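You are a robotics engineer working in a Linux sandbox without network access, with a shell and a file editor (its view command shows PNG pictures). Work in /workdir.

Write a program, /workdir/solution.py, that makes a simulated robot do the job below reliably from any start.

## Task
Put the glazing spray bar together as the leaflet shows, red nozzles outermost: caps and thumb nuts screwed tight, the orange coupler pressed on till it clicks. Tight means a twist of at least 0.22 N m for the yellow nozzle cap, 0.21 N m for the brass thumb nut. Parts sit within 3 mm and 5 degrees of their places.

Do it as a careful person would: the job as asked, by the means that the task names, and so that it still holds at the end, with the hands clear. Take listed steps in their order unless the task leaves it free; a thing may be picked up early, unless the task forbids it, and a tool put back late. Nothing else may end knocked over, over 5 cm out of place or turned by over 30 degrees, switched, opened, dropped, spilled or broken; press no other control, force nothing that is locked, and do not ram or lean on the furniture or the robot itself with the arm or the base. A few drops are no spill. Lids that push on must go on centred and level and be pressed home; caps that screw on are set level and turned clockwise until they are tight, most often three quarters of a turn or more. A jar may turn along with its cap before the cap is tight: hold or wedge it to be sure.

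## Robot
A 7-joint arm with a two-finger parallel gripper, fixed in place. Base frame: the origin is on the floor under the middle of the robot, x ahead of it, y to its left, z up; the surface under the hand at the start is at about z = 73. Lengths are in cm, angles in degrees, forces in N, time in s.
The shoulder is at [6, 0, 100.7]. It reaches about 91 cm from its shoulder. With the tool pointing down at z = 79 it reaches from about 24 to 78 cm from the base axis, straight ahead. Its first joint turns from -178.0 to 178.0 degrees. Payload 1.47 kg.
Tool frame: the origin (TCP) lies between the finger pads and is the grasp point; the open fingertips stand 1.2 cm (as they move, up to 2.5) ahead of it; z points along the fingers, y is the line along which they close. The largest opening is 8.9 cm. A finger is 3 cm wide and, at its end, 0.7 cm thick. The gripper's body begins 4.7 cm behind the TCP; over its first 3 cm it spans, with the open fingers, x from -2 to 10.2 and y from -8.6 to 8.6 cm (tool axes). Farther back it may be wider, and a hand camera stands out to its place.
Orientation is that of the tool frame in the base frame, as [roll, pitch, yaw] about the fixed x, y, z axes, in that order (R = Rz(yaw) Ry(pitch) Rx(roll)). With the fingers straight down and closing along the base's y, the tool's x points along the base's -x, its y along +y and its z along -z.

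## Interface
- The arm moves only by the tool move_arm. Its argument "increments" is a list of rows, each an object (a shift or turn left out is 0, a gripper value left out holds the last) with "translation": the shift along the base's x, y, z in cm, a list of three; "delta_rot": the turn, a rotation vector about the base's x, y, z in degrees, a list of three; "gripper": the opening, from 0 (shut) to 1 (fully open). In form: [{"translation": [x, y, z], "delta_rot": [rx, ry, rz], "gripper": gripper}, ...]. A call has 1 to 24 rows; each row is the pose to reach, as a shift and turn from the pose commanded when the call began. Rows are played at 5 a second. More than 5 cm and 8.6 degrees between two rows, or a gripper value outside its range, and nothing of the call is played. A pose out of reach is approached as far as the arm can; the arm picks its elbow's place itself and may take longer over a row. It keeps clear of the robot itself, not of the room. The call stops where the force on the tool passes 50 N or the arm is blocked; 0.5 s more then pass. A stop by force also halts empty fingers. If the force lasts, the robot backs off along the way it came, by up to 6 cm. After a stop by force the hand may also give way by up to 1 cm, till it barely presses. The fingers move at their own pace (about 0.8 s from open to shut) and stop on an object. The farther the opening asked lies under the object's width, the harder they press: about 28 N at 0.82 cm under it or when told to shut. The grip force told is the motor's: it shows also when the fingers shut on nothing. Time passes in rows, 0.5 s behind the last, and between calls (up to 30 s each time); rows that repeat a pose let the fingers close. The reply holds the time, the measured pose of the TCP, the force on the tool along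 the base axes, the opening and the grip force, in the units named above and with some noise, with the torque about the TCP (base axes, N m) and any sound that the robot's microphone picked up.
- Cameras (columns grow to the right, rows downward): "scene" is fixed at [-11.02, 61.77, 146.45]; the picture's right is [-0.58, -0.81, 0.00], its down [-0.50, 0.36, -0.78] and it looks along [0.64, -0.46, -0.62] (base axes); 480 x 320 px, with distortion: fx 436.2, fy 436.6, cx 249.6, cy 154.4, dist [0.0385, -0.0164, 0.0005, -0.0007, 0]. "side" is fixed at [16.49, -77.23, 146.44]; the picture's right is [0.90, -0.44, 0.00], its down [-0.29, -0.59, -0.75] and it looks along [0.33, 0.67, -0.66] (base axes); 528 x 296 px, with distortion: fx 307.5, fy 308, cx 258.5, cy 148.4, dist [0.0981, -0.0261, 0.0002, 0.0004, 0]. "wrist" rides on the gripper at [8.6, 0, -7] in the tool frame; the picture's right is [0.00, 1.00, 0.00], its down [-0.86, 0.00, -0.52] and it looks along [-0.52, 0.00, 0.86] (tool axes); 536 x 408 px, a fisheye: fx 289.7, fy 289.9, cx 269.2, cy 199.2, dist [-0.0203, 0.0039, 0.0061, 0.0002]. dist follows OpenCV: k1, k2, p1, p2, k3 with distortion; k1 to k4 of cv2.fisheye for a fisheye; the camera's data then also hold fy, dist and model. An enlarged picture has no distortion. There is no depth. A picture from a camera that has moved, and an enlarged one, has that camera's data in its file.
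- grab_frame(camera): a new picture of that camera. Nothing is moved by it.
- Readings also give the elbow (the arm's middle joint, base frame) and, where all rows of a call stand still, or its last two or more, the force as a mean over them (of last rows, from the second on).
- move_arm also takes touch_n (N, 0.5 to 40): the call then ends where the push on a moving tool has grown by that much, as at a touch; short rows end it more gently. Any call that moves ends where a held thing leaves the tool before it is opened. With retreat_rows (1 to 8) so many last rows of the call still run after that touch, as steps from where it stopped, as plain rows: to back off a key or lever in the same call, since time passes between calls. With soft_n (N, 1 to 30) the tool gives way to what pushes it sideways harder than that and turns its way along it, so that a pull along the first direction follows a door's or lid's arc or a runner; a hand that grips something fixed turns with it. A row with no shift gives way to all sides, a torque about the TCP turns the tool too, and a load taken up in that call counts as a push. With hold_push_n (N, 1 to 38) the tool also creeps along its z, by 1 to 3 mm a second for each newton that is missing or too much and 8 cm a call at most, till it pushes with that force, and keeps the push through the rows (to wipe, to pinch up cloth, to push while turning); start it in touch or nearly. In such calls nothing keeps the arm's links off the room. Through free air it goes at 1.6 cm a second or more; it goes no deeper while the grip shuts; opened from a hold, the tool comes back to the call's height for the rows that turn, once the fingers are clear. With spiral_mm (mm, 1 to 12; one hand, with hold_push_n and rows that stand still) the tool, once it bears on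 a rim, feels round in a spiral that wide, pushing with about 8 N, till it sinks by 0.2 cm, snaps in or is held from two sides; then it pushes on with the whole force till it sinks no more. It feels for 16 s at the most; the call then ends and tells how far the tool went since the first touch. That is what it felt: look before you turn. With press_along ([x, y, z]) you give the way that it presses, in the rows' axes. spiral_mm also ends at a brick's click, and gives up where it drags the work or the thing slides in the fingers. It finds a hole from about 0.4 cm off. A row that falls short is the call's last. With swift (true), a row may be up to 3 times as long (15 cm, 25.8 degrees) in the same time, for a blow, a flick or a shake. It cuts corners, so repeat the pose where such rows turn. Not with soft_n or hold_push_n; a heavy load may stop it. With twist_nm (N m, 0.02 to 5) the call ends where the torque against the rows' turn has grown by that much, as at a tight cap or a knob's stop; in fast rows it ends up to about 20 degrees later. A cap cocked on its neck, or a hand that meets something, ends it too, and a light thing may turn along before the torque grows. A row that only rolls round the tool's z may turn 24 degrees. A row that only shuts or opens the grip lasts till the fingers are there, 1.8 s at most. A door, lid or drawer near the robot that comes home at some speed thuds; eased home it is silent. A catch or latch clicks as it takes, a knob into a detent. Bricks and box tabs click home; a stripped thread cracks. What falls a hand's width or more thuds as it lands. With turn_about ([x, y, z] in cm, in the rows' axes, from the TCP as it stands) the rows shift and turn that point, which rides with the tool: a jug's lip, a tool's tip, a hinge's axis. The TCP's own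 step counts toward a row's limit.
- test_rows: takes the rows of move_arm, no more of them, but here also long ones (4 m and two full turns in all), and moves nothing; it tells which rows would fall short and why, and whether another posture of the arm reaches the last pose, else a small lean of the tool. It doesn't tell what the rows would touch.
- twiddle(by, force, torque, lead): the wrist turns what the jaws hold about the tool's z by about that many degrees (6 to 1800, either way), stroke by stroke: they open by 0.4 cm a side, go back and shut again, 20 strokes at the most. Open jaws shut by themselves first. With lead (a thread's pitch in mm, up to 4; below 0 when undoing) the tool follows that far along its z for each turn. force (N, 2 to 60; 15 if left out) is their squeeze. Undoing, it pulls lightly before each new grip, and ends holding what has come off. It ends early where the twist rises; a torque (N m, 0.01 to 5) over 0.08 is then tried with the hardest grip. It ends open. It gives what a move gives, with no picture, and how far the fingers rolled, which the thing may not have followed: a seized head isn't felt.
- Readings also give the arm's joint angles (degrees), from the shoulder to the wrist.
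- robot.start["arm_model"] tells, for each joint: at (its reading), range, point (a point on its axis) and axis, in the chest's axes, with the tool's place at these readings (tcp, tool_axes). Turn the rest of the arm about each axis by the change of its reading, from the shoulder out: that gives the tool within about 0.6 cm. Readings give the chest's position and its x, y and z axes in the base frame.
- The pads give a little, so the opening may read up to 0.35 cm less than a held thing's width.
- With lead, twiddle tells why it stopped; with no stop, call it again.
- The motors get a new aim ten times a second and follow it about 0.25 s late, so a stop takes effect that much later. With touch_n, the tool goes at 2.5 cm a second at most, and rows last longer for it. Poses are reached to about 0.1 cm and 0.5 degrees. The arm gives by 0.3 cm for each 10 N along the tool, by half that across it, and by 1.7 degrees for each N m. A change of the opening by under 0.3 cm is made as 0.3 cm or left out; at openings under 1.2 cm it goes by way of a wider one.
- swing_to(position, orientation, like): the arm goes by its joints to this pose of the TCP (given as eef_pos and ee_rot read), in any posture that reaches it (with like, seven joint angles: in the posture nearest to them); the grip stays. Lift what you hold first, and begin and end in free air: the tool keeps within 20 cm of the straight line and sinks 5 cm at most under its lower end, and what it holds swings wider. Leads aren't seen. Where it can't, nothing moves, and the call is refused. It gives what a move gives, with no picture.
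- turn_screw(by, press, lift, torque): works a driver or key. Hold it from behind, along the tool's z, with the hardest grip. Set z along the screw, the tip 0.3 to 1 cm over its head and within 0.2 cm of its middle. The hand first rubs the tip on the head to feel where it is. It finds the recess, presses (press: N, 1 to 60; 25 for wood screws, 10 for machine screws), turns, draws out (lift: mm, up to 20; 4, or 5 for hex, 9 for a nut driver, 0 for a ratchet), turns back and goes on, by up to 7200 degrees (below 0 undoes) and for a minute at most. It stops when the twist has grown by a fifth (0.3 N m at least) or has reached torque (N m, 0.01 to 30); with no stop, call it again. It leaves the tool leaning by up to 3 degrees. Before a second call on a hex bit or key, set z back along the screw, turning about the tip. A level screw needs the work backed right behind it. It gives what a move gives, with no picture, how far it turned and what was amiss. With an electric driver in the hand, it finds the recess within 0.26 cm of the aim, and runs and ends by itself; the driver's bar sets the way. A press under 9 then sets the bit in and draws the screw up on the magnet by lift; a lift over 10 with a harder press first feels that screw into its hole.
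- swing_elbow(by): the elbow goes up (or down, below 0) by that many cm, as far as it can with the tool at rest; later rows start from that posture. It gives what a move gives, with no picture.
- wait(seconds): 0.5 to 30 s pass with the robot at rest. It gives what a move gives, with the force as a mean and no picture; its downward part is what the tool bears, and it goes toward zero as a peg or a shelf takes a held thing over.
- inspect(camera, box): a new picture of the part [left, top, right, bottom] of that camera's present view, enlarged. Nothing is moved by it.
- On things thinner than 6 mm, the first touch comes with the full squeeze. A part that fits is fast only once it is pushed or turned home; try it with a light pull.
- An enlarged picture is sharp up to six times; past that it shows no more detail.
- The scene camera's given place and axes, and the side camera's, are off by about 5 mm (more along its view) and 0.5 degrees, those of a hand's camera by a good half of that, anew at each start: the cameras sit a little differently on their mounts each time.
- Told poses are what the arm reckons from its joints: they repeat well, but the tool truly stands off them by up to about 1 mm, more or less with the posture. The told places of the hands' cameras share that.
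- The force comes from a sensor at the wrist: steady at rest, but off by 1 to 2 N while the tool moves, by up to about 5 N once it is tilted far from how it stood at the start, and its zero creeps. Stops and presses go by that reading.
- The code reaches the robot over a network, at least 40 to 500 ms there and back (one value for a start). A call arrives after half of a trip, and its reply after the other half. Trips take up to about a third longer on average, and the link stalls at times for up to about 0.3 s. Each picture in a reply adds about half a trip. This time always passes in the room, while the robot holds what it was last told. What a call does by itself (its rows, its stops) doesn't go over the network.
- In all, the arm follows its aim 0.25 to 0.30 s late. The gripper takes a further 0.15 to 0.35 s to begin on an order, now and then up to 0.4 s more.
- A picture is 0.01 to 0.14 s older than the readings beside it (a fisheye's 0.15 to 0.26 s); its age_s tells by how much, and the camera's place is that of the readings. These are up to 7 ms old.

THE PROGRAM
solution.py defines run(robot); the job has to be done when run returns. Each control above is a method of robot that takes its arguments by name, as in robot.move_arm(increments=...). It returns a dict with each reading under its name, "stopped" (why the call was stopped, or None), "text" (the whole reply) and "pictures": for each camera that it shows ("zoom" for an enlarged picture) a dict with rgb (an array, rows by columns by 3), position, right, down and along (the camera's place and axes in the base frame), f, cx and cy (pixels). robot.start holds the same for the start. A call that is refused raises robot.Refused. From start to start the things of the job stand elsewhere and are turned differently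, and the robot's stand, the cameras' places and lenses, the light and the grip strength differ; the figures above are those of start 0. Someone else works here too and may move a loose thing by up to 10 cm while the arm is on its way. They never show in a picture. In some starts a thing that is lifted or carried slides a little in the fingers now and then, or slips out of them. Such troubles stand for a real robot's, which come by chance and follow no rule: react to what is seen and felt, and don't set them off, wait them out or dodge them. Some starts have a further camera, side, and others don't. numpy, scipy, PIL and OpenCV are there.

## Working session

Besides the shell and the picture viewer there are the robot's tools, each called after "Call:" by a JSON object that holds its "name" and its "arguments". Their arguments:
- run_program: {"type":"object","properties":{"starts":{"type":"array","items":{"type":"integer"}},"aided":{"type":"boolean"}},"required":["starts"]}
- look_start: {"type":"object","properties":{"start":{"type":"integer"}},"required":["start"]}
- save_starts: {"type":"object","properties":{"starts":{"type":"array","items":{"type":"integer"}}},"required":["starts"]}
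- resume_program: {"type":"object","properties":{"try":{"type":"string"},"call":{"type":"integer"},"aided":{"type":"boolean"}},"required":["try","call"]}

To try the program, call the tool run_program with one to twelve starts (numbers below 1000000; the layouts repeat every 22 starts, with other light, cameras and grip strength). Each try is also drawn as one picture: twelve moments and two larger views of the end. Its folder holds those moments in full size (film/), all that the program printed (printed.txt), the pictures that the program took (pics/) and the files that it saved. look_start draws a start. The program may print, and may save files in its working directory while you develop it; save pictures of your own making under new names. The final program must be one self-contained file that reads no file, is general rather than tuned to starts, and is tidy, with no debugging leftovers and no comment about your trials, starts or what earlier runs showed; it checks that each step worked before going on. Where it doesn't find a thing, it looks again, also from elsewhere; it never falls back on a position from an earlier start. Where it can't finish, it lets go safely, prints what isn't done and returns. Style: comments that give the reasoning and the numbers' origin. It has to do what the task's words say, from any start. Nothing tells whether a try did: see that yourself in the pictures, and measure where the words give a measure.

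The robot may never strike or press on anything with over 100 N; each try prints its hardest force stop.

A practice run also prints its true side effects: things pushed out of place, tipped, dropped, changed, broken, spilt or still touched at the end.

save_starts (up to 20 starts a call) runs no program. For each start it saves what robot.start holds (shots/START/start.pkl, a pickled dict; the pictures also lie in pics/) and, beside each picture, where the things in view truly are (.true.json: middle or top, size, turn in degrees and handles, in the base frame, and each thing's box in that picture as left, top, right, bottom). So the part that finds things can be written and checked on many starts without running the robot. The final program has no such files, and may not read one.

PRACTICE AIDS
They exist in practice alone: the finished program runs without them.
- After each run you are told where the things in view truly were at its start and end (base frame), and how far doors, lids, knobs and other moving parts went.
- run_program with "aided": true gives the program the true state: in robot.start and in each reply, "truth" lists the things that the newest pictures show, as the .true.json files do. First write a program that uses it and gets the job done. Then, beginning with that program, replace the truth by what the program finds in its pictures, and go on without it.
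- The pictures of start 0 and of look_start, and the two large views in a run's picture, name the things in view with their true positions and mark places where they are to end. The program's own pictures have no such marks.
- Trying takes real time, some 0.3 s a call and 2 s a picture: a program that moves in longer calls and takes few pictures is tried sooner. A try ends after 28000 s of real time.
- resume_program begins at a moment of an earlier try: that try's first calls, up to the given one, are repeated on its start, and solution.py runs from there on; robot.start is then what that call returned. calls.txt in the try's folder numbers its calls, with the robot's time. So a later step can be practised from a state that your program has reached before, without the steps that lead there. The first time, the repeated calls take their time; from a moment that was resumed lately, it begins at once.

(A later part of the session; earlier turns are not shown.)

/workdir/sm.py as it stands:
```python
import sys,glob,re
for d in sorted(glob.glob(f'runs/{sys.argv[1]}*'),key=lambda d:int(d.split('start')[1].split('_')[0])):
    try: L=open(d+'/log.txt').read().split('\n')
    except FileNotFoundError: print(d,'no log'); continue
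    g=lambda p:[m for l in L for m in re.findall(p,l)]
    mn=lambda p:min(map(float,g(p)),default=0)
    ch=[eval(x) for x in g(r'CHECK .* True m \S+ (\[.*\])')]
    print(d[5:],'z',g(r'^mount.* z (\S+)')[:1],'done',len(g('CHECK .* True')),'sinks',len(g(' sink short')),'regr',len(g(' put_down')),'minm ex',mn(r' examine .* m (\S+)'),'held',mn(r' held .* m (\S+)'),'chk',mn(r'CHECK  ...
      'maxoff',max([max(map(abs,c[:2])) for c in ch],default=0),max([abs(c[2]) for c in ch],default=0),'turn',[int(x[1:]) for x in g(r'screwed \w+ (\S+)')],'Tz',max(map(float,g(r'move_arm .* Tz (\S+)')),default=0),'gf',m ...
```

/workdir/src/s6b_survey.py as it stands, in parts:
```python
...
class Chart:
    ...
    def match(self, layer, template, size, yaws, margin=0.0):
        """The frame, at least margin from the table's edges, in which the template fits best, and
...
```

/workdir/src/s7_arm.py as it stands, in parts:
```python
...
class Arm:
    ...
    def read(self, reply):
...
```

Call:
{"name": "run_program", "arguments": {"starts": [2,4,5,6,7,8,9,10,11]}}

```text
start 2: the program ran to its end; ended at 2017 s after 1030 calls; force stops 0; side effects: none; picture: runs/017_start2/film.png
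truly, at the start (base frame, cm): steel spray bar middle [39.5, 8.5, 76.8], turned -90.0 degrees; blue strainer middle [35.4, 47.4, 74.3], turned -174.0 degrees; red nozzle middle [39.5, 45.5, 74.0], turned 46.0 degrees; blue strainer middle [41.1, 63.0, 74.3], turned 33.0 degrees; green nozzle middle [31.8, 31.4, 74.2], turned -93.0 degrees; blue strainer middle [43.8, 31.8, 74.3], turned 84.0 degrees; green nozzle middle [23.5, 39.2, 74.2], turned -105.0 degrees; blue strainer middle [50.5, 57.9, 74.3], turned -83.0 degrees; red nozzle middle [27.0, 27.1, 74.0], turned -49.0 degrees; white filter middle [25.4, -27.0, 74.7], turned 152.0 degrees; filter cover middle [58.0, -24.3, 74.7], turned -103.0 degrees; yellow nozzle cap middle [24.9, 55.8, 74.4], turned 132.0 degrees; yellow nozzle cap middle [66.6, 40.2, 74.4], turned 121.0 degrees; yellow nozzle cap middle [54.5, 10.9, 74.4], turned -148.0 degrees; yellow nozzle cap middle [61.9, 47.0, 74.4], turned -56.0 degrees; brass thumb nut middle [39.9, -25.8, 73.9], turned -109.0 degrees
truly, at the end (base frame, cm): steel spray bar middle [39.5, 8.3, 76.8], turned -90.0 degrees; blue strainer middle [39.5, 15.7, 79.5], turned 166.0 degrees; red nozzle middle [39.4, 22.2, 81.3], turned 16.0 degrees; blue strainer middle [39.4, 22.2, 79.5], turned 97.0 degrees; green nozzle middle [39.5, 9.1, 81.5], turned -130.0 degrees; blue strainer middle [39.5, 9.1, 79.5], turned 148.0 degrees; green nozzle middle [39.5, 15.6, 81.5], turned -147.0 degrees; blue strainer middle [39.5, 2.6, 79.5], turned 66.0 degrees; red nozzle middle [39.6, 2.6, 81.3], turned -98.0 degrees; white filter middle [39.5, -5.9, 79.1], turned -157.0 degrees; filter cover middle [39.5, -5.9, 80.9], turned -90.0 degrees; yellow nozzle cap middle [39.4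, 22.1, 80.2], turned -124.0 degrees; yellow nozzle cap middle [39.4, 15.6, 80.2], turned -83.0 degrees; yellow nozzle cap middle [39.5, 2.6, 80.2], turned 31.0 degrees; yellow nozzle cap middle [39.5, 9.1, 80.2], turned 23.0 degrees; brass thumb nut middle [45.6, -5.8, 80.5], turned -36.0 degrees
Setback: the fingers missed the blue strainer.
Setback: the arm refused a move.
Setback: no red nozzle was found that could be picked up.
The spray bar is put together.

start 4: the program ran to its end; ended at 2126 s after 993 calls; force stops 0; side effects: none; picture: runs/017_start4/film.png
truly, at the start (base frame, cm): steel spray bar middle [54.8, 0.5, 76.8], turned -24.0 degrees; blue strainer middle [57.5, 17.5, 74.3], turned -24.0 degrees; red nozzle middle [50.0, 20.4, 74.0], turned -61.0 degrees; blue strainer middle [73.5, 22.2, 74.3], turned -141.0 degrees; green nozzle middle [38.4, 25.8, 74.2], turned 86.0 degrees; blue strainer middle [39.6, 35.1, 74.3], turned 175.0 degrees; green nozzle middle [64.5, 25.4, 74.2], turned -17.0 degrees; blue strainer middle [72.4, 37.7, 74.3], turned -5.0 degrees; red nozzle middle [45.6, 21.6, 74.0], turned -73.0 degrees; white filter middle [47.3, -33.6, 74.7], turned 107.0 degrees; filter cover middle [69.5, -33.3, 74.7], turned -69.0 degrees; yellow nozzle cap middle [57.1, 52.2, 74.4], turned 131.0 degrees; yellow nozzle cap middle [39.2, 46.4, 74.4], turned 21.0 degrees; yellow nozzle cap middle [46.3, 27.6, 74.4], turned -4.0 degrees; yellow nozzle cap middle [46.1, 44.0, 74.4], turned 61.0 degrees; brass thumb nut middle [57.0, -37.8, 73.9], turned 97.0 degrees
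truly, at the end (base frame, cm): steel spray bar middle [57.5, -2.1, 76.8], turned -25.0 degrees; blue strainer middle [45.0, 3.7, 79.5], turned -39.0 degrees; red nozzle middle [44.9, 3.6, 81.3], turned -77.0 degrees; blue strainer middle [56.8, -1.8, 79.5], turned -160.0 degrees; green nozzle middle [50.9, 1.0, 81.5], turned 51.0 degrees; blue strainer middle [50.9, 1.0, 79.5], turned 134.0 degrees; green nozzle middle [56.8, -1.8, 81.5], turned -51.0 degrees; blue strainer middle [62.7, -4.5, 79.5], turned 136.0 degrees; red nozzle middle [62.7, -4.5, 81.3], turned -106.0 degrees; white filter middle [70.3, -8.0, 79.1], turned 131.0 degrees; filter cover middle [70.3, -8.1, 80.9], turned 156.0 degrees; yellow nozzle cap middle [62.6, -4.5, 80.2], turned 93.0 degrees; yellow nozzle cap middle [56.7, -1.7, 80.2], turned 44.0 degrees; yellow nozzle cap middle [44.9, 3.7, 80.2], turned 41.0 degrees; yellow nozzle cap middle [50.8, 1.0, 80.2], turned 101.0 degrees; brass thumb nut middle [72.9, -2.5, 80.5], turned -74.0 degrees
Setback: the blue strainer isn't where it was.
Setback: the brass nut doesn't sit right.
The spray bar is put together.

start 5: the program ran to its end; ended at 1920 s after 1020 calls; force stops 0; side effects: none; picture: runs/017_start5/film.png
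truly, at the start (base frame, cm): steel spray bar middle [49.0, -4.3, 76.8], turned -90.0 degrees; blue strainer middle [36.6, 8.1, 74.3], turned -62.0 degrees; red nozzle middle [36.6, -0.7, 74.0], turned -118.0 degrees; blue strainer middle [30.4, 31.9, 74.3], turned 160.0 degrees; green nozzle middle [55.9, 15.4, 74.2], turned -127.0 degrees; blue strainer middle [64.7, 27.8, 74.3], turned 89.0 degrees; green nozzle middle [34.7, 17.4, 74.2], turned -117.0 degrees; blue strainer middle [58.6, 32.7, 74.3], turned 144.0 degrees; red nozzle middle [37.4, 43.7, 74.0], turned 129.0 degrees; white filter middle [28.7, -29.5, 74.7], turned 137.0 degrees; filter cover middle [51.0, -45.4, 74.7], turned 143.0 degrees; yellow nozzle cap middle [27.6, 23.7, 74.4], turned -101.0 degrees; yellow nozzle cap middle [35.2, 34.7, 74.4], turned 83.0 degrees; yellow nozzle cap middle [37.2, 24.3, 74.4], turned 92.0 degrees; yellow nozzle cap middle [30.6, -0.3, 74.4], turned 55.0 degrees; brass thumb nut middle [45.6, -33.3, 73.9], turned -11.0 degrees
truly, at the end (base frame, cm): steel spray bar middle [49.0, -4.3, 76.8], turned -90.0 degrees; blue strainer middle [49.0, 3.0, 79.5], turned 166.0 degrees; red nozzle middle [49.1, 9.5, 81.3], turned -105.0 degrees; blue strainer middle [49.0, 9.5, 79.5], turned -101.0 degrees; green nozzle middle [49.0, -3.6, 81.5], turned -149.0 degrees; blue strainer middle [49.0, -10.1, 79.5], turned 59.0 degrees; green nozzle middle [49.0, 3.0, 81.5], turned -146.0 degrees; blue strainer middle [49.0, -3.6, 79.5], turned 109.0 degrees; red nozzle middle [49.1, -10.1, 81.3], turned 61.0 degrees; white filter middle [49.0, -18.5, 79.1], turned 160.0 degrees; filter cover middle [49.0, -18.4, 80.9], turned 90.0 degrees; yellow nozzle cap middle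 [49.0, 9.5, 80.2], turned -68.0 degrees; yellow nozzle cap middle [49.0, -10.0, 80.2], turned 36.0 degrees; yellow nozzle cap middle [49.0, -3.5, 80.2], turned 128.0 degrees; yellow nozzle cap middle [49.0, 3.0, 80.2], turned 129.0 degrees; brass thumb nut middle [55.1, -18.5, 80.5], turned -160.0 degrees
Setback: the blue strainer slipped out of the fingers.
Setback: the arm refused a move.
Setback: the arm refused a move.
Setback: the brass nut doesn't sit right.
Setback: the orange coupler slipped out of the fingers.
The spray bar is put together.

start 6: the program ran to its end; ended at 1799 s after 836 calls; force stops 0; side effects: none; picture: runs/017_start6/film.png
truly, at the start (base frame, cm): steel spray bar middle [54.6, -2.1, 76.8], turned -92.0 degrees; blue strainer middle [53.0, 48.0, 74.3], turned 179.0 degrees; red nozzle middle [31.5, 38.5, 74.0], turned -123.0 degrees; blue strainer middle [42.2, 28.3, 74.3], turned 173.0 degrees; green nozzle middle [36.6, 35.3, 74.2], turned 12.0 degrees; blue strainer middle [66.0, 42.3, 74.3], turned -72.0 degrees; green nozzle middle [62.4, 20.5, 74.2], turned 55.0 degrees; blue strainer middle [69.8, 35.7, 74.3], turned -13.0 degrees; red nozzle middle [59.3, 38.1, 75.8], turned -171.0 degrees; white filter middle [57.4, -39.2, 74.7], turned -65.0 degrees; filter cover middle [73.3, -26.4, 74.7], turned -152.0 degrees; yellow nozzle cap middle [46.5, 38.7, 74.4], turned 113.0 degrees; yellow nozzle cap middle [47.6, 48.4, 74.4], turned -57.0 degrees; yellow nozzle cap middle [34.1, -2.3, 74.4], turned -53.0 degrees; yellow nozzle cap middle [35.6, 6.6, 74.4], turned 115.0 degrees; brass thumb nut middle [38.1, -11.1, 73.9], turned 91.0 degrees
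truly, at the end (base frame, cm): steel spray bar middle [54.6, -2.1, 76.8], turned -92.0 degrees; blue strainer middle [54.8, 5.2, 79.5], turned 139.0 degrees; red nozzle middle [55.2, 11.7, 81.3], turned -169.0 degrees; blue strainer middle [55.2, 11.7, 79.5], turned 156.0 degrees; green nozzle middle [54.9, 5.2, 81.5], turned -32.0 degrees; blue strainer middle [54.5, -7.8, 79.5], turned -115.0 degrees; green nozzle middle [54.7, -1.3, 81.5], turned 32.0 degrees; blue strainer middle [54.7, -1.3, 79.5], turned -34.0 degrees; red nozzle middle [54.5, -7.8, 81.3], turned 142.0 degrees; white filter middle [54.1, -16.3, 79.1], turned -54.0 degrees; filter cover middle [54.1, -16.2, 80.9], turned 88.0 degrees; yellow nozzle cap middle [54.6, -1.3, 80.2], turned 89.0 degrees; yellow nozzle cap middle [54.4, -7.8, 80.2], turned -70.0 degrees; yellow nozzle cap middle [54.9, 5.2, 80.2], turned 34.0 degrees; yellow nozzle cap middle [55.1, 11.7, 80.2], turned -11.0 degrees; brass thumb nut middle [48.0, -16.0, 80.5], turned -116.0 degrees
Setback: the fingers missed the yellow cap.
The spray bar is put together.

start 7: the program ran to its end; ended at 1531 s after 866 calls; force stops 0; side effects: spray coupler is still touched; picture: runs/017_start7/film.png
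truly, at the start (base frame, cm): steel spray bar middle [54.1, 4.5, 76.8], turned -86.0 degrees; blue strainer middle [64.0, 35.6, 74.3], turned -159.0 degrees; red nozzle middle [49.6, 25.4, 74.0], turned 54.0 degrees; blue strainer middle [50.4, 55.8, 74.3], turned 65.0 degrees; green nozzle middle [55.4, 52.0, 74.2], turned 66.0 degrees; blue strainer middle [39.0, 50.3, 74.3], turned 169.0 degrees; green nozzle middle [33.6, 51.9, 74.2], turned -178.0 degrees; blue strainer middle [29.5, 19.7, 74.3], turned 132.0 degrees; red nozzle middle [33.8, 10.1, 74.0], turned 39.0 degrees; white filter middle [28.2, -22.8, 74.7], turned -169.0 degrees; filter cover middle [38.6, -16.8, 74.7], turned -12.0 degrees; yellow nozzle cap middle [31.6, 27.1, 74.4], turned 36.0 degrees; yellow nozzle cap middle [35.0, 33.4, 74.4], turned -171.0 degrees; yellow nozzle cap middle [41.3, 33.5, 74.4], turned 93.0 degrees; yellow nozzle cap middle [35.4, -4.3, 74.4], turned 112.0 degrees; brass thumb nut middle [49.9, -20.4, 73.9], turned -117.0 degrees
truly, at the end (base frame, cm): steel spray bar middle [54.0, 4.4, 76.8], turned -86.0 degrees; blue strainer middle [54.4, -1.3, 79.5], turned -25.0 degrees; red nozzle middle [53.0, 18.1, 81.3], turned 45.0 degrees; blue strainer middle [54.0, 5.2, 79.5], turned 26.0 degrees; green nozzle middle [54.0, 5.2, 81.5], turned 23.0 degrees; blue strainer middle [53.0, 18.1, 79.5], turned 145.0 degrees; green nozzle middle [53.5, 11.7, 81.5], turned 133.0 degrees; blue strainer middle [53.5, 11.7, 79.5], turned 116.0 degrees; red nozzle middle [54.4, -1.2, 81.3], turned 20.0 degrees; white filter middle [55.0, -9.7, 79.1], turned -132.0 degrees; filter cover middle [54.9, -9.7, 80.9], turned -86.0 degrees; yellow nozzle cap middle [53.9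, 5.2, 80.2], turned 81.0 degrees; yellow nozzle cap middle [53.0, 18.2, 80.2], turned -127.0 degrees; yellow nozzle cap middle [53.5, 11.7, 80.2], turned 155.0 degrees; yellow nozzle cap middle [54.4, -1.3, 80.2], turned 179.0 degrees; brass thumb nut middle [48.9, -10.2, 80.7], turned 167.0 degrees
Setback: the white filter isn't where it was.
Setback: the yellow cap doesn't sit in the fingers as it should.
The spray bar is put together.

start 8: the program ran to its end; ended at 1443 s after 764 calls; force stops 0; side effects: none; picture: runs/017_start8/film.png
truly, at the start (base frame, cm): steel spray bar middle [50.4, 5.4, 76.8], turned -6.0 degrees; blue strainer middle [55.5, 17.8, 74.3], turned -60.0 degrees; red nozzle middle [59.2, 56.3, 74.0], turned 84.0 degrees; blue strainer middle [73.6, 36.4, 74.3], turned 101.0 degrees; green nozzle middle [36.6, 22.9, 74.2], turned -141.0 degrees; blue strainer middle [35.4, 34.0, 74.3], turned -128.0 degrees; green nozzle middle [39.4, 57.3, 74.2], turned 34.0 degrees; blue strainer middle [43.4, 35.7, 74.3], turned -7.0 degrees; red nozzle middle [33.5, 58.7, 74.0], turned -35.0 degrees; white filter middle [55.0, -22.5, 74.7], turned -73.0 degrees; filter cover middle [52.8, -11.2, 74.7], turned -69.0 degrees; yellow nozzle cap middle [43.5, 50.3, 74.4], turned 42.0 degrees; yellow nozzle cap middle [67.9, 33.3, 74.4], turned 32.0 degrees; yellow nozzle cap middle [60.3, 27.4, 74.4], turned -162.0 degrees; yellow nozzle cap middle [64.7, 18.5, 74.4], turned 127.0 degrees; brass thumb nut middle [58.8, -35.3, 73.9], turned -130.0 degrees
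truly, at the end (base frame, cm): steel spray bar middle [50.4, 5.4, 76.8], turned -6.0 degrees; blue strainer middle [43.2, 6.1, 79.5], turned -65.0 degrees; red nozzle middle [56.1, 4.9, 81.3], turned 47.0 degrees; blue strainer middle [56.1, 4.8, 79.5], turned -24.0 degrees; green nozzle middle [43.2, 6.1, 81.5], turned -169.0 degrees; blue strainer middle [36.7, 6.8, 79.5], turned -161.0 degrees; green nozzle middle [49.6, 5.5, 81.5], turned -20.0 degrees; blue strainer middle [49.6, 5.5, 79.5], turned -46.0 degrees; red nozzle middle [36.7, 6.8, 81.3], turned -88.0 degrees; white filter middle [64.5, 3.9, 79.1], turned -40.0 degrees; filter cover middle [64.5, 4.0, 80.9], turned 174.0 degrees; yellow nozzle cap middle [36.7, 6.9, 80.2], turned 75.0 degrees; yellow nozzle cap middle [56.1, 4.8, 80.2], turned 103.0 degrees; yellow nozzle cap middle [43.1, 6.2, 80.2], turned -115.0 degrees; yellow nozzle cap middle [49.6, 5.5, 80.2], turned -171.0 degrees; brass thumb nut middle [63.9, -2.1, 80.5], turned 71.0 degrees
The spray bar is put together.

start 9: the program ran to its end; ended at 1699 s after 931 calls; force stops 0; side effects: none; picture: runs/017_start9/film.png
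truly, at the start (base frame, cm): steel spray bar middle [46.2, 26.5, 76.8], turned -49.0 degrees; blue strainer middle [21.9, 42.9, 74.3], turned -27.0 degrees; red nozzle middle [12.2, 63.0, 74.1], turned 100.0 degrees; blue strainer middle [32.5, 46.4, 74.3], turned -113.0 degrees; green nozzle middle [12.4, 55.7, 74.2], turned -144.0 degrees; blue strainer middle [8.5, 40.2, 74.3], turned -92.0 degrees; green nozzle middle [50.7, 43.6, 74.2], turned -72.0 degrees; blue strainer middle [14.1, 47.4, 74.3], turned -10.0 degrees; red nozzle middle [39.3, 52.5, 74.0], turned -67.0 degrees; white filter middle [65.7, 15.9, 74.7], turned -38.0 degrees; filter cover middle [81.1, 26.2, 74.7], turned -138.0 degrees; yellow nozzle cap middle [18.1, 24.6, 74.4], turned -5.0 degrees; yellow nozzle cap middle [4.7, 68.8, 74.4], turned -44.0 degrees; yellow nozzle cap middle [27.7, 65.2, 74.4], turned 136.0 degrees; yellow nozzle cap middle [31.1, 17.7, 74.4], turned 57.0 degrees; brass thumb nut middle [64.7, 2.2, 73.9], turned 6.0 degrees
truly, at the end (base frame, cm): steel spray bar middle [46.2, 26.5, 76.8], turned -49.0 degrees; red nozzle middle [37.2, 37.0, 81.3], turned 64.0 degrees; blue strainer middle [50.0, 22.2, 79.5], turned -118.0 degrees; green nozzle middle [41.5, 32.0, 81.5], turned 165.0 degrees; blue strainer middle [41.5, 32.1, 79.5], turned -126.0 degrees; green nozzle middle [45.8, 27.1, 81.5], turned -86.0 degrees; blue strainer middle [37.2, 37.0, 79.5], turned -36.0 degrees; red nozzle middle [50.0, 22.2, 81.3], turned -101.0 degrees; white filter middle [55.5, 15.8, 79.1], turned -50.0 degrees; filter cover middle [55.5, 15.9, 80.9], turned 131.0 degrees; yellow nozzle cap middle [37.2, 37.0, 80.2], turned -96.0 degrees; yellow nozzle cap middle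 [45.7, 27.1, 80.2], turned -31.0 degrees; yellow nozzle cap middle [49.9, 22.2, 80.2], turned -128.0 degrees; yellow nozzle cap middle [41.4, 32.0, 80.2], turned -84.0 degrees; brass thumb nut middle [50.9, 11.8, 80.5], turned 161.0 degrees; brass thumb nut middle [60.1, 19.7, 80.5], turned -98.0 degrees
Setback: the yellow cap slipped out of the fingers.
Setback: no yellow cap was found that could be picked up.
Setback: no yellow cap was found that could be picked up.
Setback: no yellow cap was found that could be picked up.
The spray bar is put together.

start 10: the program ran to its end; ended at 1720 s after 894 calls; force stops 0; side effects: none; picture: runs/017_start10/film.png
truly, at the start (base frame, cm): steel spray bar middle [42.1, -34.0, 76.8], turned -135.0 degrees; blue strainer middle [48.1, 2.8, 74.3], turned -23.0 degrees; red nozzle middle [45.5, -14.5, 74.0], turned 75.0 degrees; blue strainer middle [80.5, -20.9, 74.3], turned 150.0 degrees; green nozzle middle [68.4, -25.7, 74.2], turned 97.0 degrees; blue strainer middle [53.1, -12.7, 74.3], turned -96.0 degrees; green nozzle middle [69.6, 11.0, 74.2], turned 93.0 degrees; blue strainer middle [38.6, -23.1, 74.3], turned 161.0 degrees; red nozzle middle [65.8, 3.5, 74.0], turned -120.0 degrees; white filter middle [30.5, -30.0, 74.7], turned 116.0 degrees; filter cover middle [10.7, -69.0, 74.7], turned 38.0 degrees; yellow nozzle cap middle [50.3, -5.3, 74.4], turned -98.0 degrees; yellow nozzle cap middle [59.8, -1.4, 74.4], turned -138.0 degrees; yellow nozzle cap middle [58.6, 5.5, 74.4], turned -179.0 degrees; yellow nozzle cap middle [55.5, -37.1, 74.4], turned -121.0 degrees; brass thumb nut middle [16.3, -45.8, 73.9], turned 18.0 degrees
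truly, at the end (base frame, cm): steel spray bar middle [42.2, -34.1, 76.8], turned -134.0 degrees; blue strainer middle [42.7, -33.6, 79.5], turned -66.0 degrees; red nozzle middle [51.8, -24.3, 81.3], turned 66.0 degrees; blue strainer middle [38.2, -38.3, 79.5], turned 24.0 degrees; green nozzle middle [42.7, -33.6, 81.5], turned 75.0 degrees; blue strainer middle [47.3, -28.9, 79.5], turned -115.0 degrees; green nozzle middle [47.2, -28.9, 81.5], turned 48.0 degrees; red nozzle middle [38.2, -38.3, 81.3], turned -173.0 degrees; white filter middle [32.3, -44.3, 79.1], turned 117.0 degrees; filter cover middle [32.3, -44.3, 80.9], turned -134.0 degrees; yellow nozzle cap middle [47.2, -28.9, 80.2], turned -82.0 degrees; yellow nozzle cap middle [42.7, -33.5, 80.2], turned -109.0 degrees; yellow nozzle cap middle [51.8, -24.2, 80.2], turned -153.0 degrees; yellow nozzle cap middle [38.2, -38.2, 80.2], turned -134.0 degrees; brass thumb nut middle [36.6, -48.5, 80.5], turned -114.0 degrees; brass thumb nut middle [27.9, -40.0, 80.5], turned -30.0 degrees
Setback: the brass nut doesn't sit right.
The spray bar is put together.

start 11: the program ran to its end; ended at 2449 s after 1215 calls; force stops 0; side effects: none; picture: runs/017_start11/film.png
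truly, at the start (base frame, cm): steel spray bar middle [42.9, 27.5, 76.8], turned 74.0 degrees; blue strainer middle [26.6, 35.6, 74.3], turned 151.0 degrees; red nozzle middle [3.7, 60.0, 74.0], turned 14.0 degrees; blue strainer middle [0.5, 51.2, 74.3], turned 83.0 degrees; green nozzle middle [31.0, 57.6, 74.2], turned -159.0 degrees; blue strainer middle [11.2, 54.4, 74.3], turned 69.0 degrees; green nozzle middle [8.3, 58.8, 74.2], turned 140.0 degrees; blue strainer middle [15.3, 51.1, 74.3], turned 21.0 degrees; red nozzle middle [7.4, 41.2, 74.0], turned 83.0 degrees; white filter middle [56.8, -4.5, 74.7], turned -165.0 degrees; filter cover middle [67.7, 19.1, 74.7], turned 113.0 degrees; yellow nozzle cap middle [36.4, 48.7, 74.4], turned -61.0 degrees; yellow nozzle cap middle [25.3, 73.8, 74.4], turned -19.0 degrees; yellow nozzle cap middle [30.2, 41.9, 74.4], turned 150.0 degrees; yellow nozzle cap middle [32.9, 67.0, 74.4], turned -166.0 degrees; brass thumb nut middle [71.7, 8.8, 73.9], turned -31.0 degrees
truly, at the end (base frame, cm): steel spray bar middle [42.8, 27.0, 76.8], turned 74.0 degrees; blue strainer middle [40.9, 20.0, 79.5], turned 121.0 degrees; red nozzle middle [44.5, 32.5, 81.3], turned -39.0 degrees; blue strainer middle [39.2, 13.8, 79.5], turned 15.0 degrees; green nozzle middle [40.9, 20.0, 81.5], turned 152.0 degrees; green nozzle middle [42.7, 26.2, 81.5], turned 88.0 degrees; red nozzle middle [39.1, 13.8, 81.3], turned 16.0 degrees; white filter middle [46.6, 40.7, 79.1], turned -120.0 degrees; filter cover middle [46.7, 40.6, 80.9], turned 74.0 degrees; yellow nozzle cap middle [40.8, 20.0, 80.2], turned -20.0 degrees; yellow nozzle cap middle [44.4, 32.5, 80.2], turned -88.0 degrees; yellow nozzle cap middle [39.1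, 13.8, 80.2], turned -89.0 degrees; yellow nozzle cap middle [42.6, 26.3, 80.2], turned -119.0 degrees; brass thumb nut middle [40.8, 42.4, 80.5], turned 117.0 degrees; brass thumb nut middle [52.5, 39.1, 80.5], turned 127.0 degrees; orange hose coupler middle [85.0, 24.4, 74.3], turned 73.0 degrees
Setback: the fingers missed the yellow cap.
Setback: the brass nut doesn't sit right.
Setback: no orange coupler was found that could be picked up.
Setback: no orange coupler was found that could be picked up.
Setback: the orange coupler isn't where it was.
Setback: no orange coupler was found that could be picked up.
Setback: no orange coupler was found that could be picked up.
Setback: the orange coupler isn't where it was.
Setback: no orange coupler was found that could be picked up.
Setback: no orange coupler was found that could be picked up.
Setback: the orange coupler isn't where it was.
Not done: orange coupler.
```

```bash
cd /workdir; python3 sm.py 017; ls -l --time-style=+%T runs/017*/log.pkl | awk '{print $6,$7}'
```

```text
017_start2 z ['73.131'] done 17 sinks 23 regr 10 minm ex 0.465 held 0.59 chk 0.674 maxoff 0.17 0.21 turn [1117, 1181, 1108, 1084, 2166, 1595] Tz 0.35 gf 28.9 heard ['snap'] noway 1
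017_start4 z ['72.992'] done 17 sinks 20 regr 4 minm ex 0.013 held 0.56 chk 0.682 maxoff 0.12 0.11 turn [1084, 1098, 1083, 1084, 2183, 3340, 449] Tz 0.43 gf 29.0 heard ['snap'] noway 0
017_start5 z ['73.02'] done 17 sinks 17 regr 6 minm ex 0.777 held 0.56 chk 0.727 maxoff 0.15 0.18 turn [1092, 1084, 1090, 1082, 3287, 399, 2186] Tz 0.5 gf 28.7 heard ['snap'] noway 2
017_start6 z ['73.041'] done 17 sinks 19 regr 4 minm ex 0.541 held 0.66 chk 0.719 maxoff 0.12 0.12 turn [1094, 1088, 1083, 1094, 2180, 2172] Tz 0.3 gf 28.7 heard ['snap'] noway 0
017_start7 z ['73.01'] done 17 sinks 19 regr 2 minm ex 0.097 held 0.41 chk 0.483 maxoff 0.13 0.13 turn [1087, 1086, 1087, 1082, 2181, 1716] Tz 0.44 gf 28.8 heard ['snap'] noway 0
017_start8 z ['73.101'] done 17 sinks 19 regr 3 minm ex 0.698 held 0.64 chk 0.678 maxoff 0.1 0.13 turn [1083, 1087, 1087, 1080, 2188, 2189] Tz 0.4 gf 28.6 heard ['snap'] noway 0
017_start9 z ['73.25'] done 17 sinks 17 regr 2 minm ex 0.757 held 0.61 chk 0.731 maxoff 0.23 0.13 turn [1084, 1099, 1088, 1085, 2166, 2171] Tz 0.36 gf 28.6 heard ['snap'] noway 0
017_start10 z ['72.99'] done 17 sinks 20 regr 2 minm ex 0.734 held 0.6 chk 0.656 maxoff 0.26 0.11 turn [1084, 1089, 1082, 1088, 3333, 634, 2166] Tz 0.47 gf 28.7 heard ['snap'] noway 0
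017_start11 z ['73.07'] done 16 sinks 16 regr 3 minm ex 0.092 held 0.64 chk 0.706 maxoff 0.15 0.15 turn [1090, 1084, 1084, 1083, 3359, 1445, 2170] Tz 0.47 gf 28.7 heard [] noway 0
09:52:51 runs/017_start10/log.pkl
10:03:12 runs/017_start11/log.pkl
09:55:19 runs/017_start2/log.pkl
10:02:36 runs/017_start4/log.pkl
09:52:00 runs/017_start5/log.pkl
09:47:48 runs/017_start6/log.pkl
09:47:45 runs/017_start7/log.pkl
09:44:57 runs/017_start8/log.pkl
09:46:04 runs/017_start9/log.pkl
```

```bash
cd /workdir
cat > nut.py <<'EOF'
import sys,re
L=open(f'runs/{sys.argv[1]}/log.txt').read().split('\n'); k=int(sys.argv[2])
ends=[i for i,l in enumerate(L) if l.startswith(' screwed')]; e=ends[k]
b=max(i for i in range(e) if L[i].startswith(' grabbed'))
out=[]
for l in L[b:e+14]:
    m=re.match(r"   #(\d+) move_arm (\{.*\})? ?\[(.*?)\] w (\S+) gf (\S+) F (\[.*?\]) Tz (\S+)(.*)",l)
    if m:
        if float(m[5])<5 and len(sys.argv)<4: continue
        tag='T' if m[2] and 'twist' in m[2] else 't' if m[2] else '.'
        if tag=='.' and len(sys.argv)<4: print(f'({m[4]} {m[7]})',end=''); continue
        print(f'\n#{m[1]}',tag,m[3],'w',m[4],m[6],m[7],'STOP' if 'STOP' in m[8] else '',end=' ')
    elif not l.startswith('   #') and not l.startswith(' fit - brass'): print('\n'+l[:130],end='')
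print()
EOF
python3 nut.py 017_start5 4;  python3 nut.py 017_start5 5; python3 nut.py 017_start7 5
```

```text
 grabbed brass nut hold [0.08, -0.0, 2.95] tool [45.53 -33.37 76.01 t179.8 y-105] after None drop 0.0 w 3.0
 fit - stud d [-0.04, 0.04, 0.06] tilt 0.4 m 0.891 pic 117
 held True [0.1, -0.01, 2.99] axis [-0.0, 0.0, -1.0] m 0.87 pic 118
#634 t 55.05, -18.51, 84.17 w 3.0 [-0.2, 0.1, -0.8] 0.01  
 held True [0.11, -0.0, 2.98] axis [-0.0, 0.0, -1.0] m 0.87 pic 119
#637 t 55.08, -18.54, 83.34 w 3.0 [-0.4, 0.2, 0.0] 0.02 STOP 
 sink short 0.022 side [0.02, 0.05] F [-0.3, 0.0, -0.1]
#639 T 55.08, -18.46, 83.26 w 3.0 [-0.3, -0.9, 3.4] 0.03  (2.92 0.01)
#643 T 55.08, -18.79, 82.97 w 2.92 [2.1, -1.9, -0.1] 0.02  (2.95 0.0)
#647 T 55.07, -18.79, 82.98 w 2.95 [2.0, -3.0, -0.1] 0.03  (3.0 0.0)
#651 T 55.09, -18.88, 83.03 w 3.0 [-2.2, -3.6, 0.2] 0.03  (2.95 -0.02)
#655 T 55.1, -19.14, 82.97 w 2.95 [-2.0, -3.6, -0.3] 0.05  (2.88 -0.02)
#659 T 55.11, -19.45, 82.99 w 2.88 [-0.2, -5.0, -0.3] 0.04  (2.95 -0.02)
#663 T 55.15, -19.81, 82.98 w 2.95 [-4.9, -3.9, -0.4] 0.11  (2.92 -0.03)
#667 T 55.12, -20.23, 82.97 w 2.88 [-1.8, -5.7, 0.0] 0.07  (0.0 -0.01)
#671 T 56.72, -16.03, 82.8 w 0.0 [0.0, 0.3, -0.2] 0.01 STOP (0.0 0.01)(0.0 0.0)(0.0 0.0)(0.0 0.0)(0.0 0.01)(0.0 0.01)(0.0 0.01)(0.0 0.0)(0.0 0.01)(0.0 0.0)(0.0 -0.02)(0.0 -0.02)(0.0 -0.01)
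#687 T 54.54, -21.49, 82.76 w 0.0 [0.0, -2.3, -0.2] 0.0  (0.0 0.0)
#691 T 54.4, -21.45, 82.81 w 0.0 [1.1, -2.0, -0.5] -0.02  (0.0 0.01)
#695 T 54.45, -21.44, 82.79 w 0.0 [0.6, -1.8, -0.6] -0.01  (0.0 -0.01)
#699 T 54.45, -21.43, 82.74 w 0.0 [0.2, -0.9, -0.1] 0.0  (0.0 0.0)
#703 T 54.4, -21.4, 82.82 w 0.0 [-0.2, -0.7, -0.5] 0.01  (0.0 0.0)
#707 T 54.34, -21.45, 82.78 w 0.0 [0.6, -0.7, -0.5] -0.01  (0.0 0.01)
#711 T 54.21, -21.44, 82.77 w 0.0 [-0.3, -2.0, -0.3] 0.0  (0.0 0.01)
#715 T 54.38, -21.44, 82.77 w 0.0 [0.2, -1.2, -0.2] 0.01  (0.0 0.01)
 screwed False -3287 Tz 0.01
CHECK brass nut False m 0.614 [0.15, 0.06, 0.16] 0.672
SETBACK the brass nut doesn't sit right

 grabbed brass nut hold [0.03, -0.0, 2.96] tool [55.14 -18.49 82.79 t179.3 y-0] after None drop 0.0 w 2.95
#767 T 55.02, -18.48, 82.73 w 2.95 [-4.0, -2.3, 3.2] 0.03  (2.92 0.01)
#771 T 54.83, -18.74, 82.51 w 2.92 [-7.3, 1.5, 1.8] 0.06  (3.0 -0.05)
#775 T 55.79, -18.25, 82.55 w 3.0 [1.8, 1.3, 0.0] -0.06 STOP (3.0 0.12)(3.0 0.14)(3.0 0.16)(3.0 0.13)(2.95 0.12)(2.95 0.16)(2.95 0.13)(2.95 0.07)(2.92 0.06)(2.92 0.07)(2.92 0.16)(2.92 0.17)(2.92 0.17)(2.92 0.23)(2.88 0.23)(2.88 0.28)(2.92 0.29)(2.92 0.29)(2.92 0.29)(2.92 0.32)
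 screwed True -399 Tz 0.32
CHECK brass nut True m 0.787 [0.04, -0.15, 0.03] 0.834
 examine yellow cap [47.15 -27.30 73.02 t0.0 y0] -> brass nut [46.98 -27.55 73.03 t0.1 y0] m 0.819 pic 134 0.1s

 grabbed brass nut hold [0.04, -0.0, 2.92] tool [49.98 -20.45 75.98 t179.8 y-60] after None drop 0.0 w 3.0
 fit - stud d [-0.04, -0.0, 0.01] tilt 0.5 m 0.876 pic 126
 held True [0.08, -0.0, 2.92] axis [-0.0, 0.0, -1.0] m 0.82 pic 127
#724 t 49.01, -10.2, 84.07 w 3.0 [0.0, -0.1, -1.0] -0.01  
 held True [0.09, 0.0, 2.92] axis [-0.0, 0.0, -1.0] m 0.84 pic 128(3.0 -0.02)
#729 t 49.08, -10.18, 83.47 w 3.0 [-0.4, 0.2, -0.5] -0.01 STOP 
 sink short 0.274 side [-0.0, 0.01] F [-0.3, 0.1, -0.9]
 held True [0.1, -0.0, 2.91] axis [-0.01, 0.0, -1.0] m 0.82 pic 129(3.0 -0.02)(3.0 -0.01)
#734 t 49.16, -10.23, 83.56 w 3.0 [-0.5, 0.2, -0.7] -0.01 STOP 
 sink short 0.38 side [-0.07, -0.01] F [-0.5, 0.4, -1.0]
 held True [0.09, -0.0, 2.92] axis [-0.01, 0.0, -1.0] m 0.84 pic 130(3.0 -0.01)(3.0 -0.01)
#739 t 48.98, -10.1, 83.3 w 3.0 [0.7, 0.7, -0.3] 0.0 STOP 
 sink short 0.102 side [0.03, 0.08] F [1.7, 2.1, -0.6]
#741 T 49.01, -10.15, 83.22 w 3.0 [0.3, 0.6, 4.9] 0.02  (2.92 0.0)
#745 T 49.05, -10.39, 82.88 w 2.92 [5.1, -1.4, -0.6] 0.01  (2.95 0.0)
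#749 T 49.07, -10.7, 82.97 w 2.95 [6.2, -0.8, -0.3] -0.03  (3.0 0.01)
#753 T 49.13, -10.98, 82.93 w 3.0 [4.8, -1.5, -0.5] -0.01  (2.95 0.01)
#757 T 49.16, -11.25, 82.93 w 2.95 [4.7, 0.4, -0.6] -0.02  (2.92 0.02)
#761 T 49.2, -11.42, 82.92 w 2.92 [4.1, -1.2, -0.4] -0.03  (3.0 -0.03)
#765 T 49.21, -11.5, 82.86 w 2.95 [-0.3, -4.8, -0.6] 0.05  (2.85 -0.04)
#769 T 49.26, -11.92, 82.85 w 2.85 [0.0, -4.6, -0.5] 0.03  (0.0 -0.02)
#773 T 51.73, -8.82, 82.85 w 0.0 [0.5, 0.2, -0.3] -0.01 STOP (0.0 -0.02)(0.0 -0.01)(0.0 0.0)(0.0 0.0)(0.0 0.03)(0.0 0.04)(0.0 0.07)(0.0 0.08)(0.0 0.1)(0.0 0.1)(0.0 0.12)(0.0 0.14)(0.0 0.16)(0.0 0.16)(0.0 0.18)(0.0 0.2)(0.0 0.2)(0.0 0.23)(0.0 0.23)(0.0 0.24)(0.0 0.25)(0.0 0.31)
 screwed True -1716 Tz 0.31
CHECK brass nut True m 0.483 [0.03, -0.06, 0.07] 0.479
 examine orange coupler [33.85 2.25 73.01 t0.0 y0] -> orange coupler [33.84 1.22 74.22 t90.3 y-19] m 0.826 pic 132 0.4s
```

```bash
cd /workdir && wc -l src/*.py && ls
```

```text
   13 src/s0_head.py
   99 src/s1_math.py
   59 src/s2_shapes.py
  116 src/s2b_parts.py
  182 src/s3_view.py
   57 src/s5_kin.py
  166 src/s6_room.py
  180 src/s6b_survey.py
   53 src/s6c_examine.py
  149 src/s7_arm.py
  212 src/s8_plan.py
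  521 src/s9_job.py
 1807 total
build.py
dev
ed.py
lg.sh
mont.py
nut.py
pics
runs
shots
sm.py
solution.py
src
start0
tmp
```

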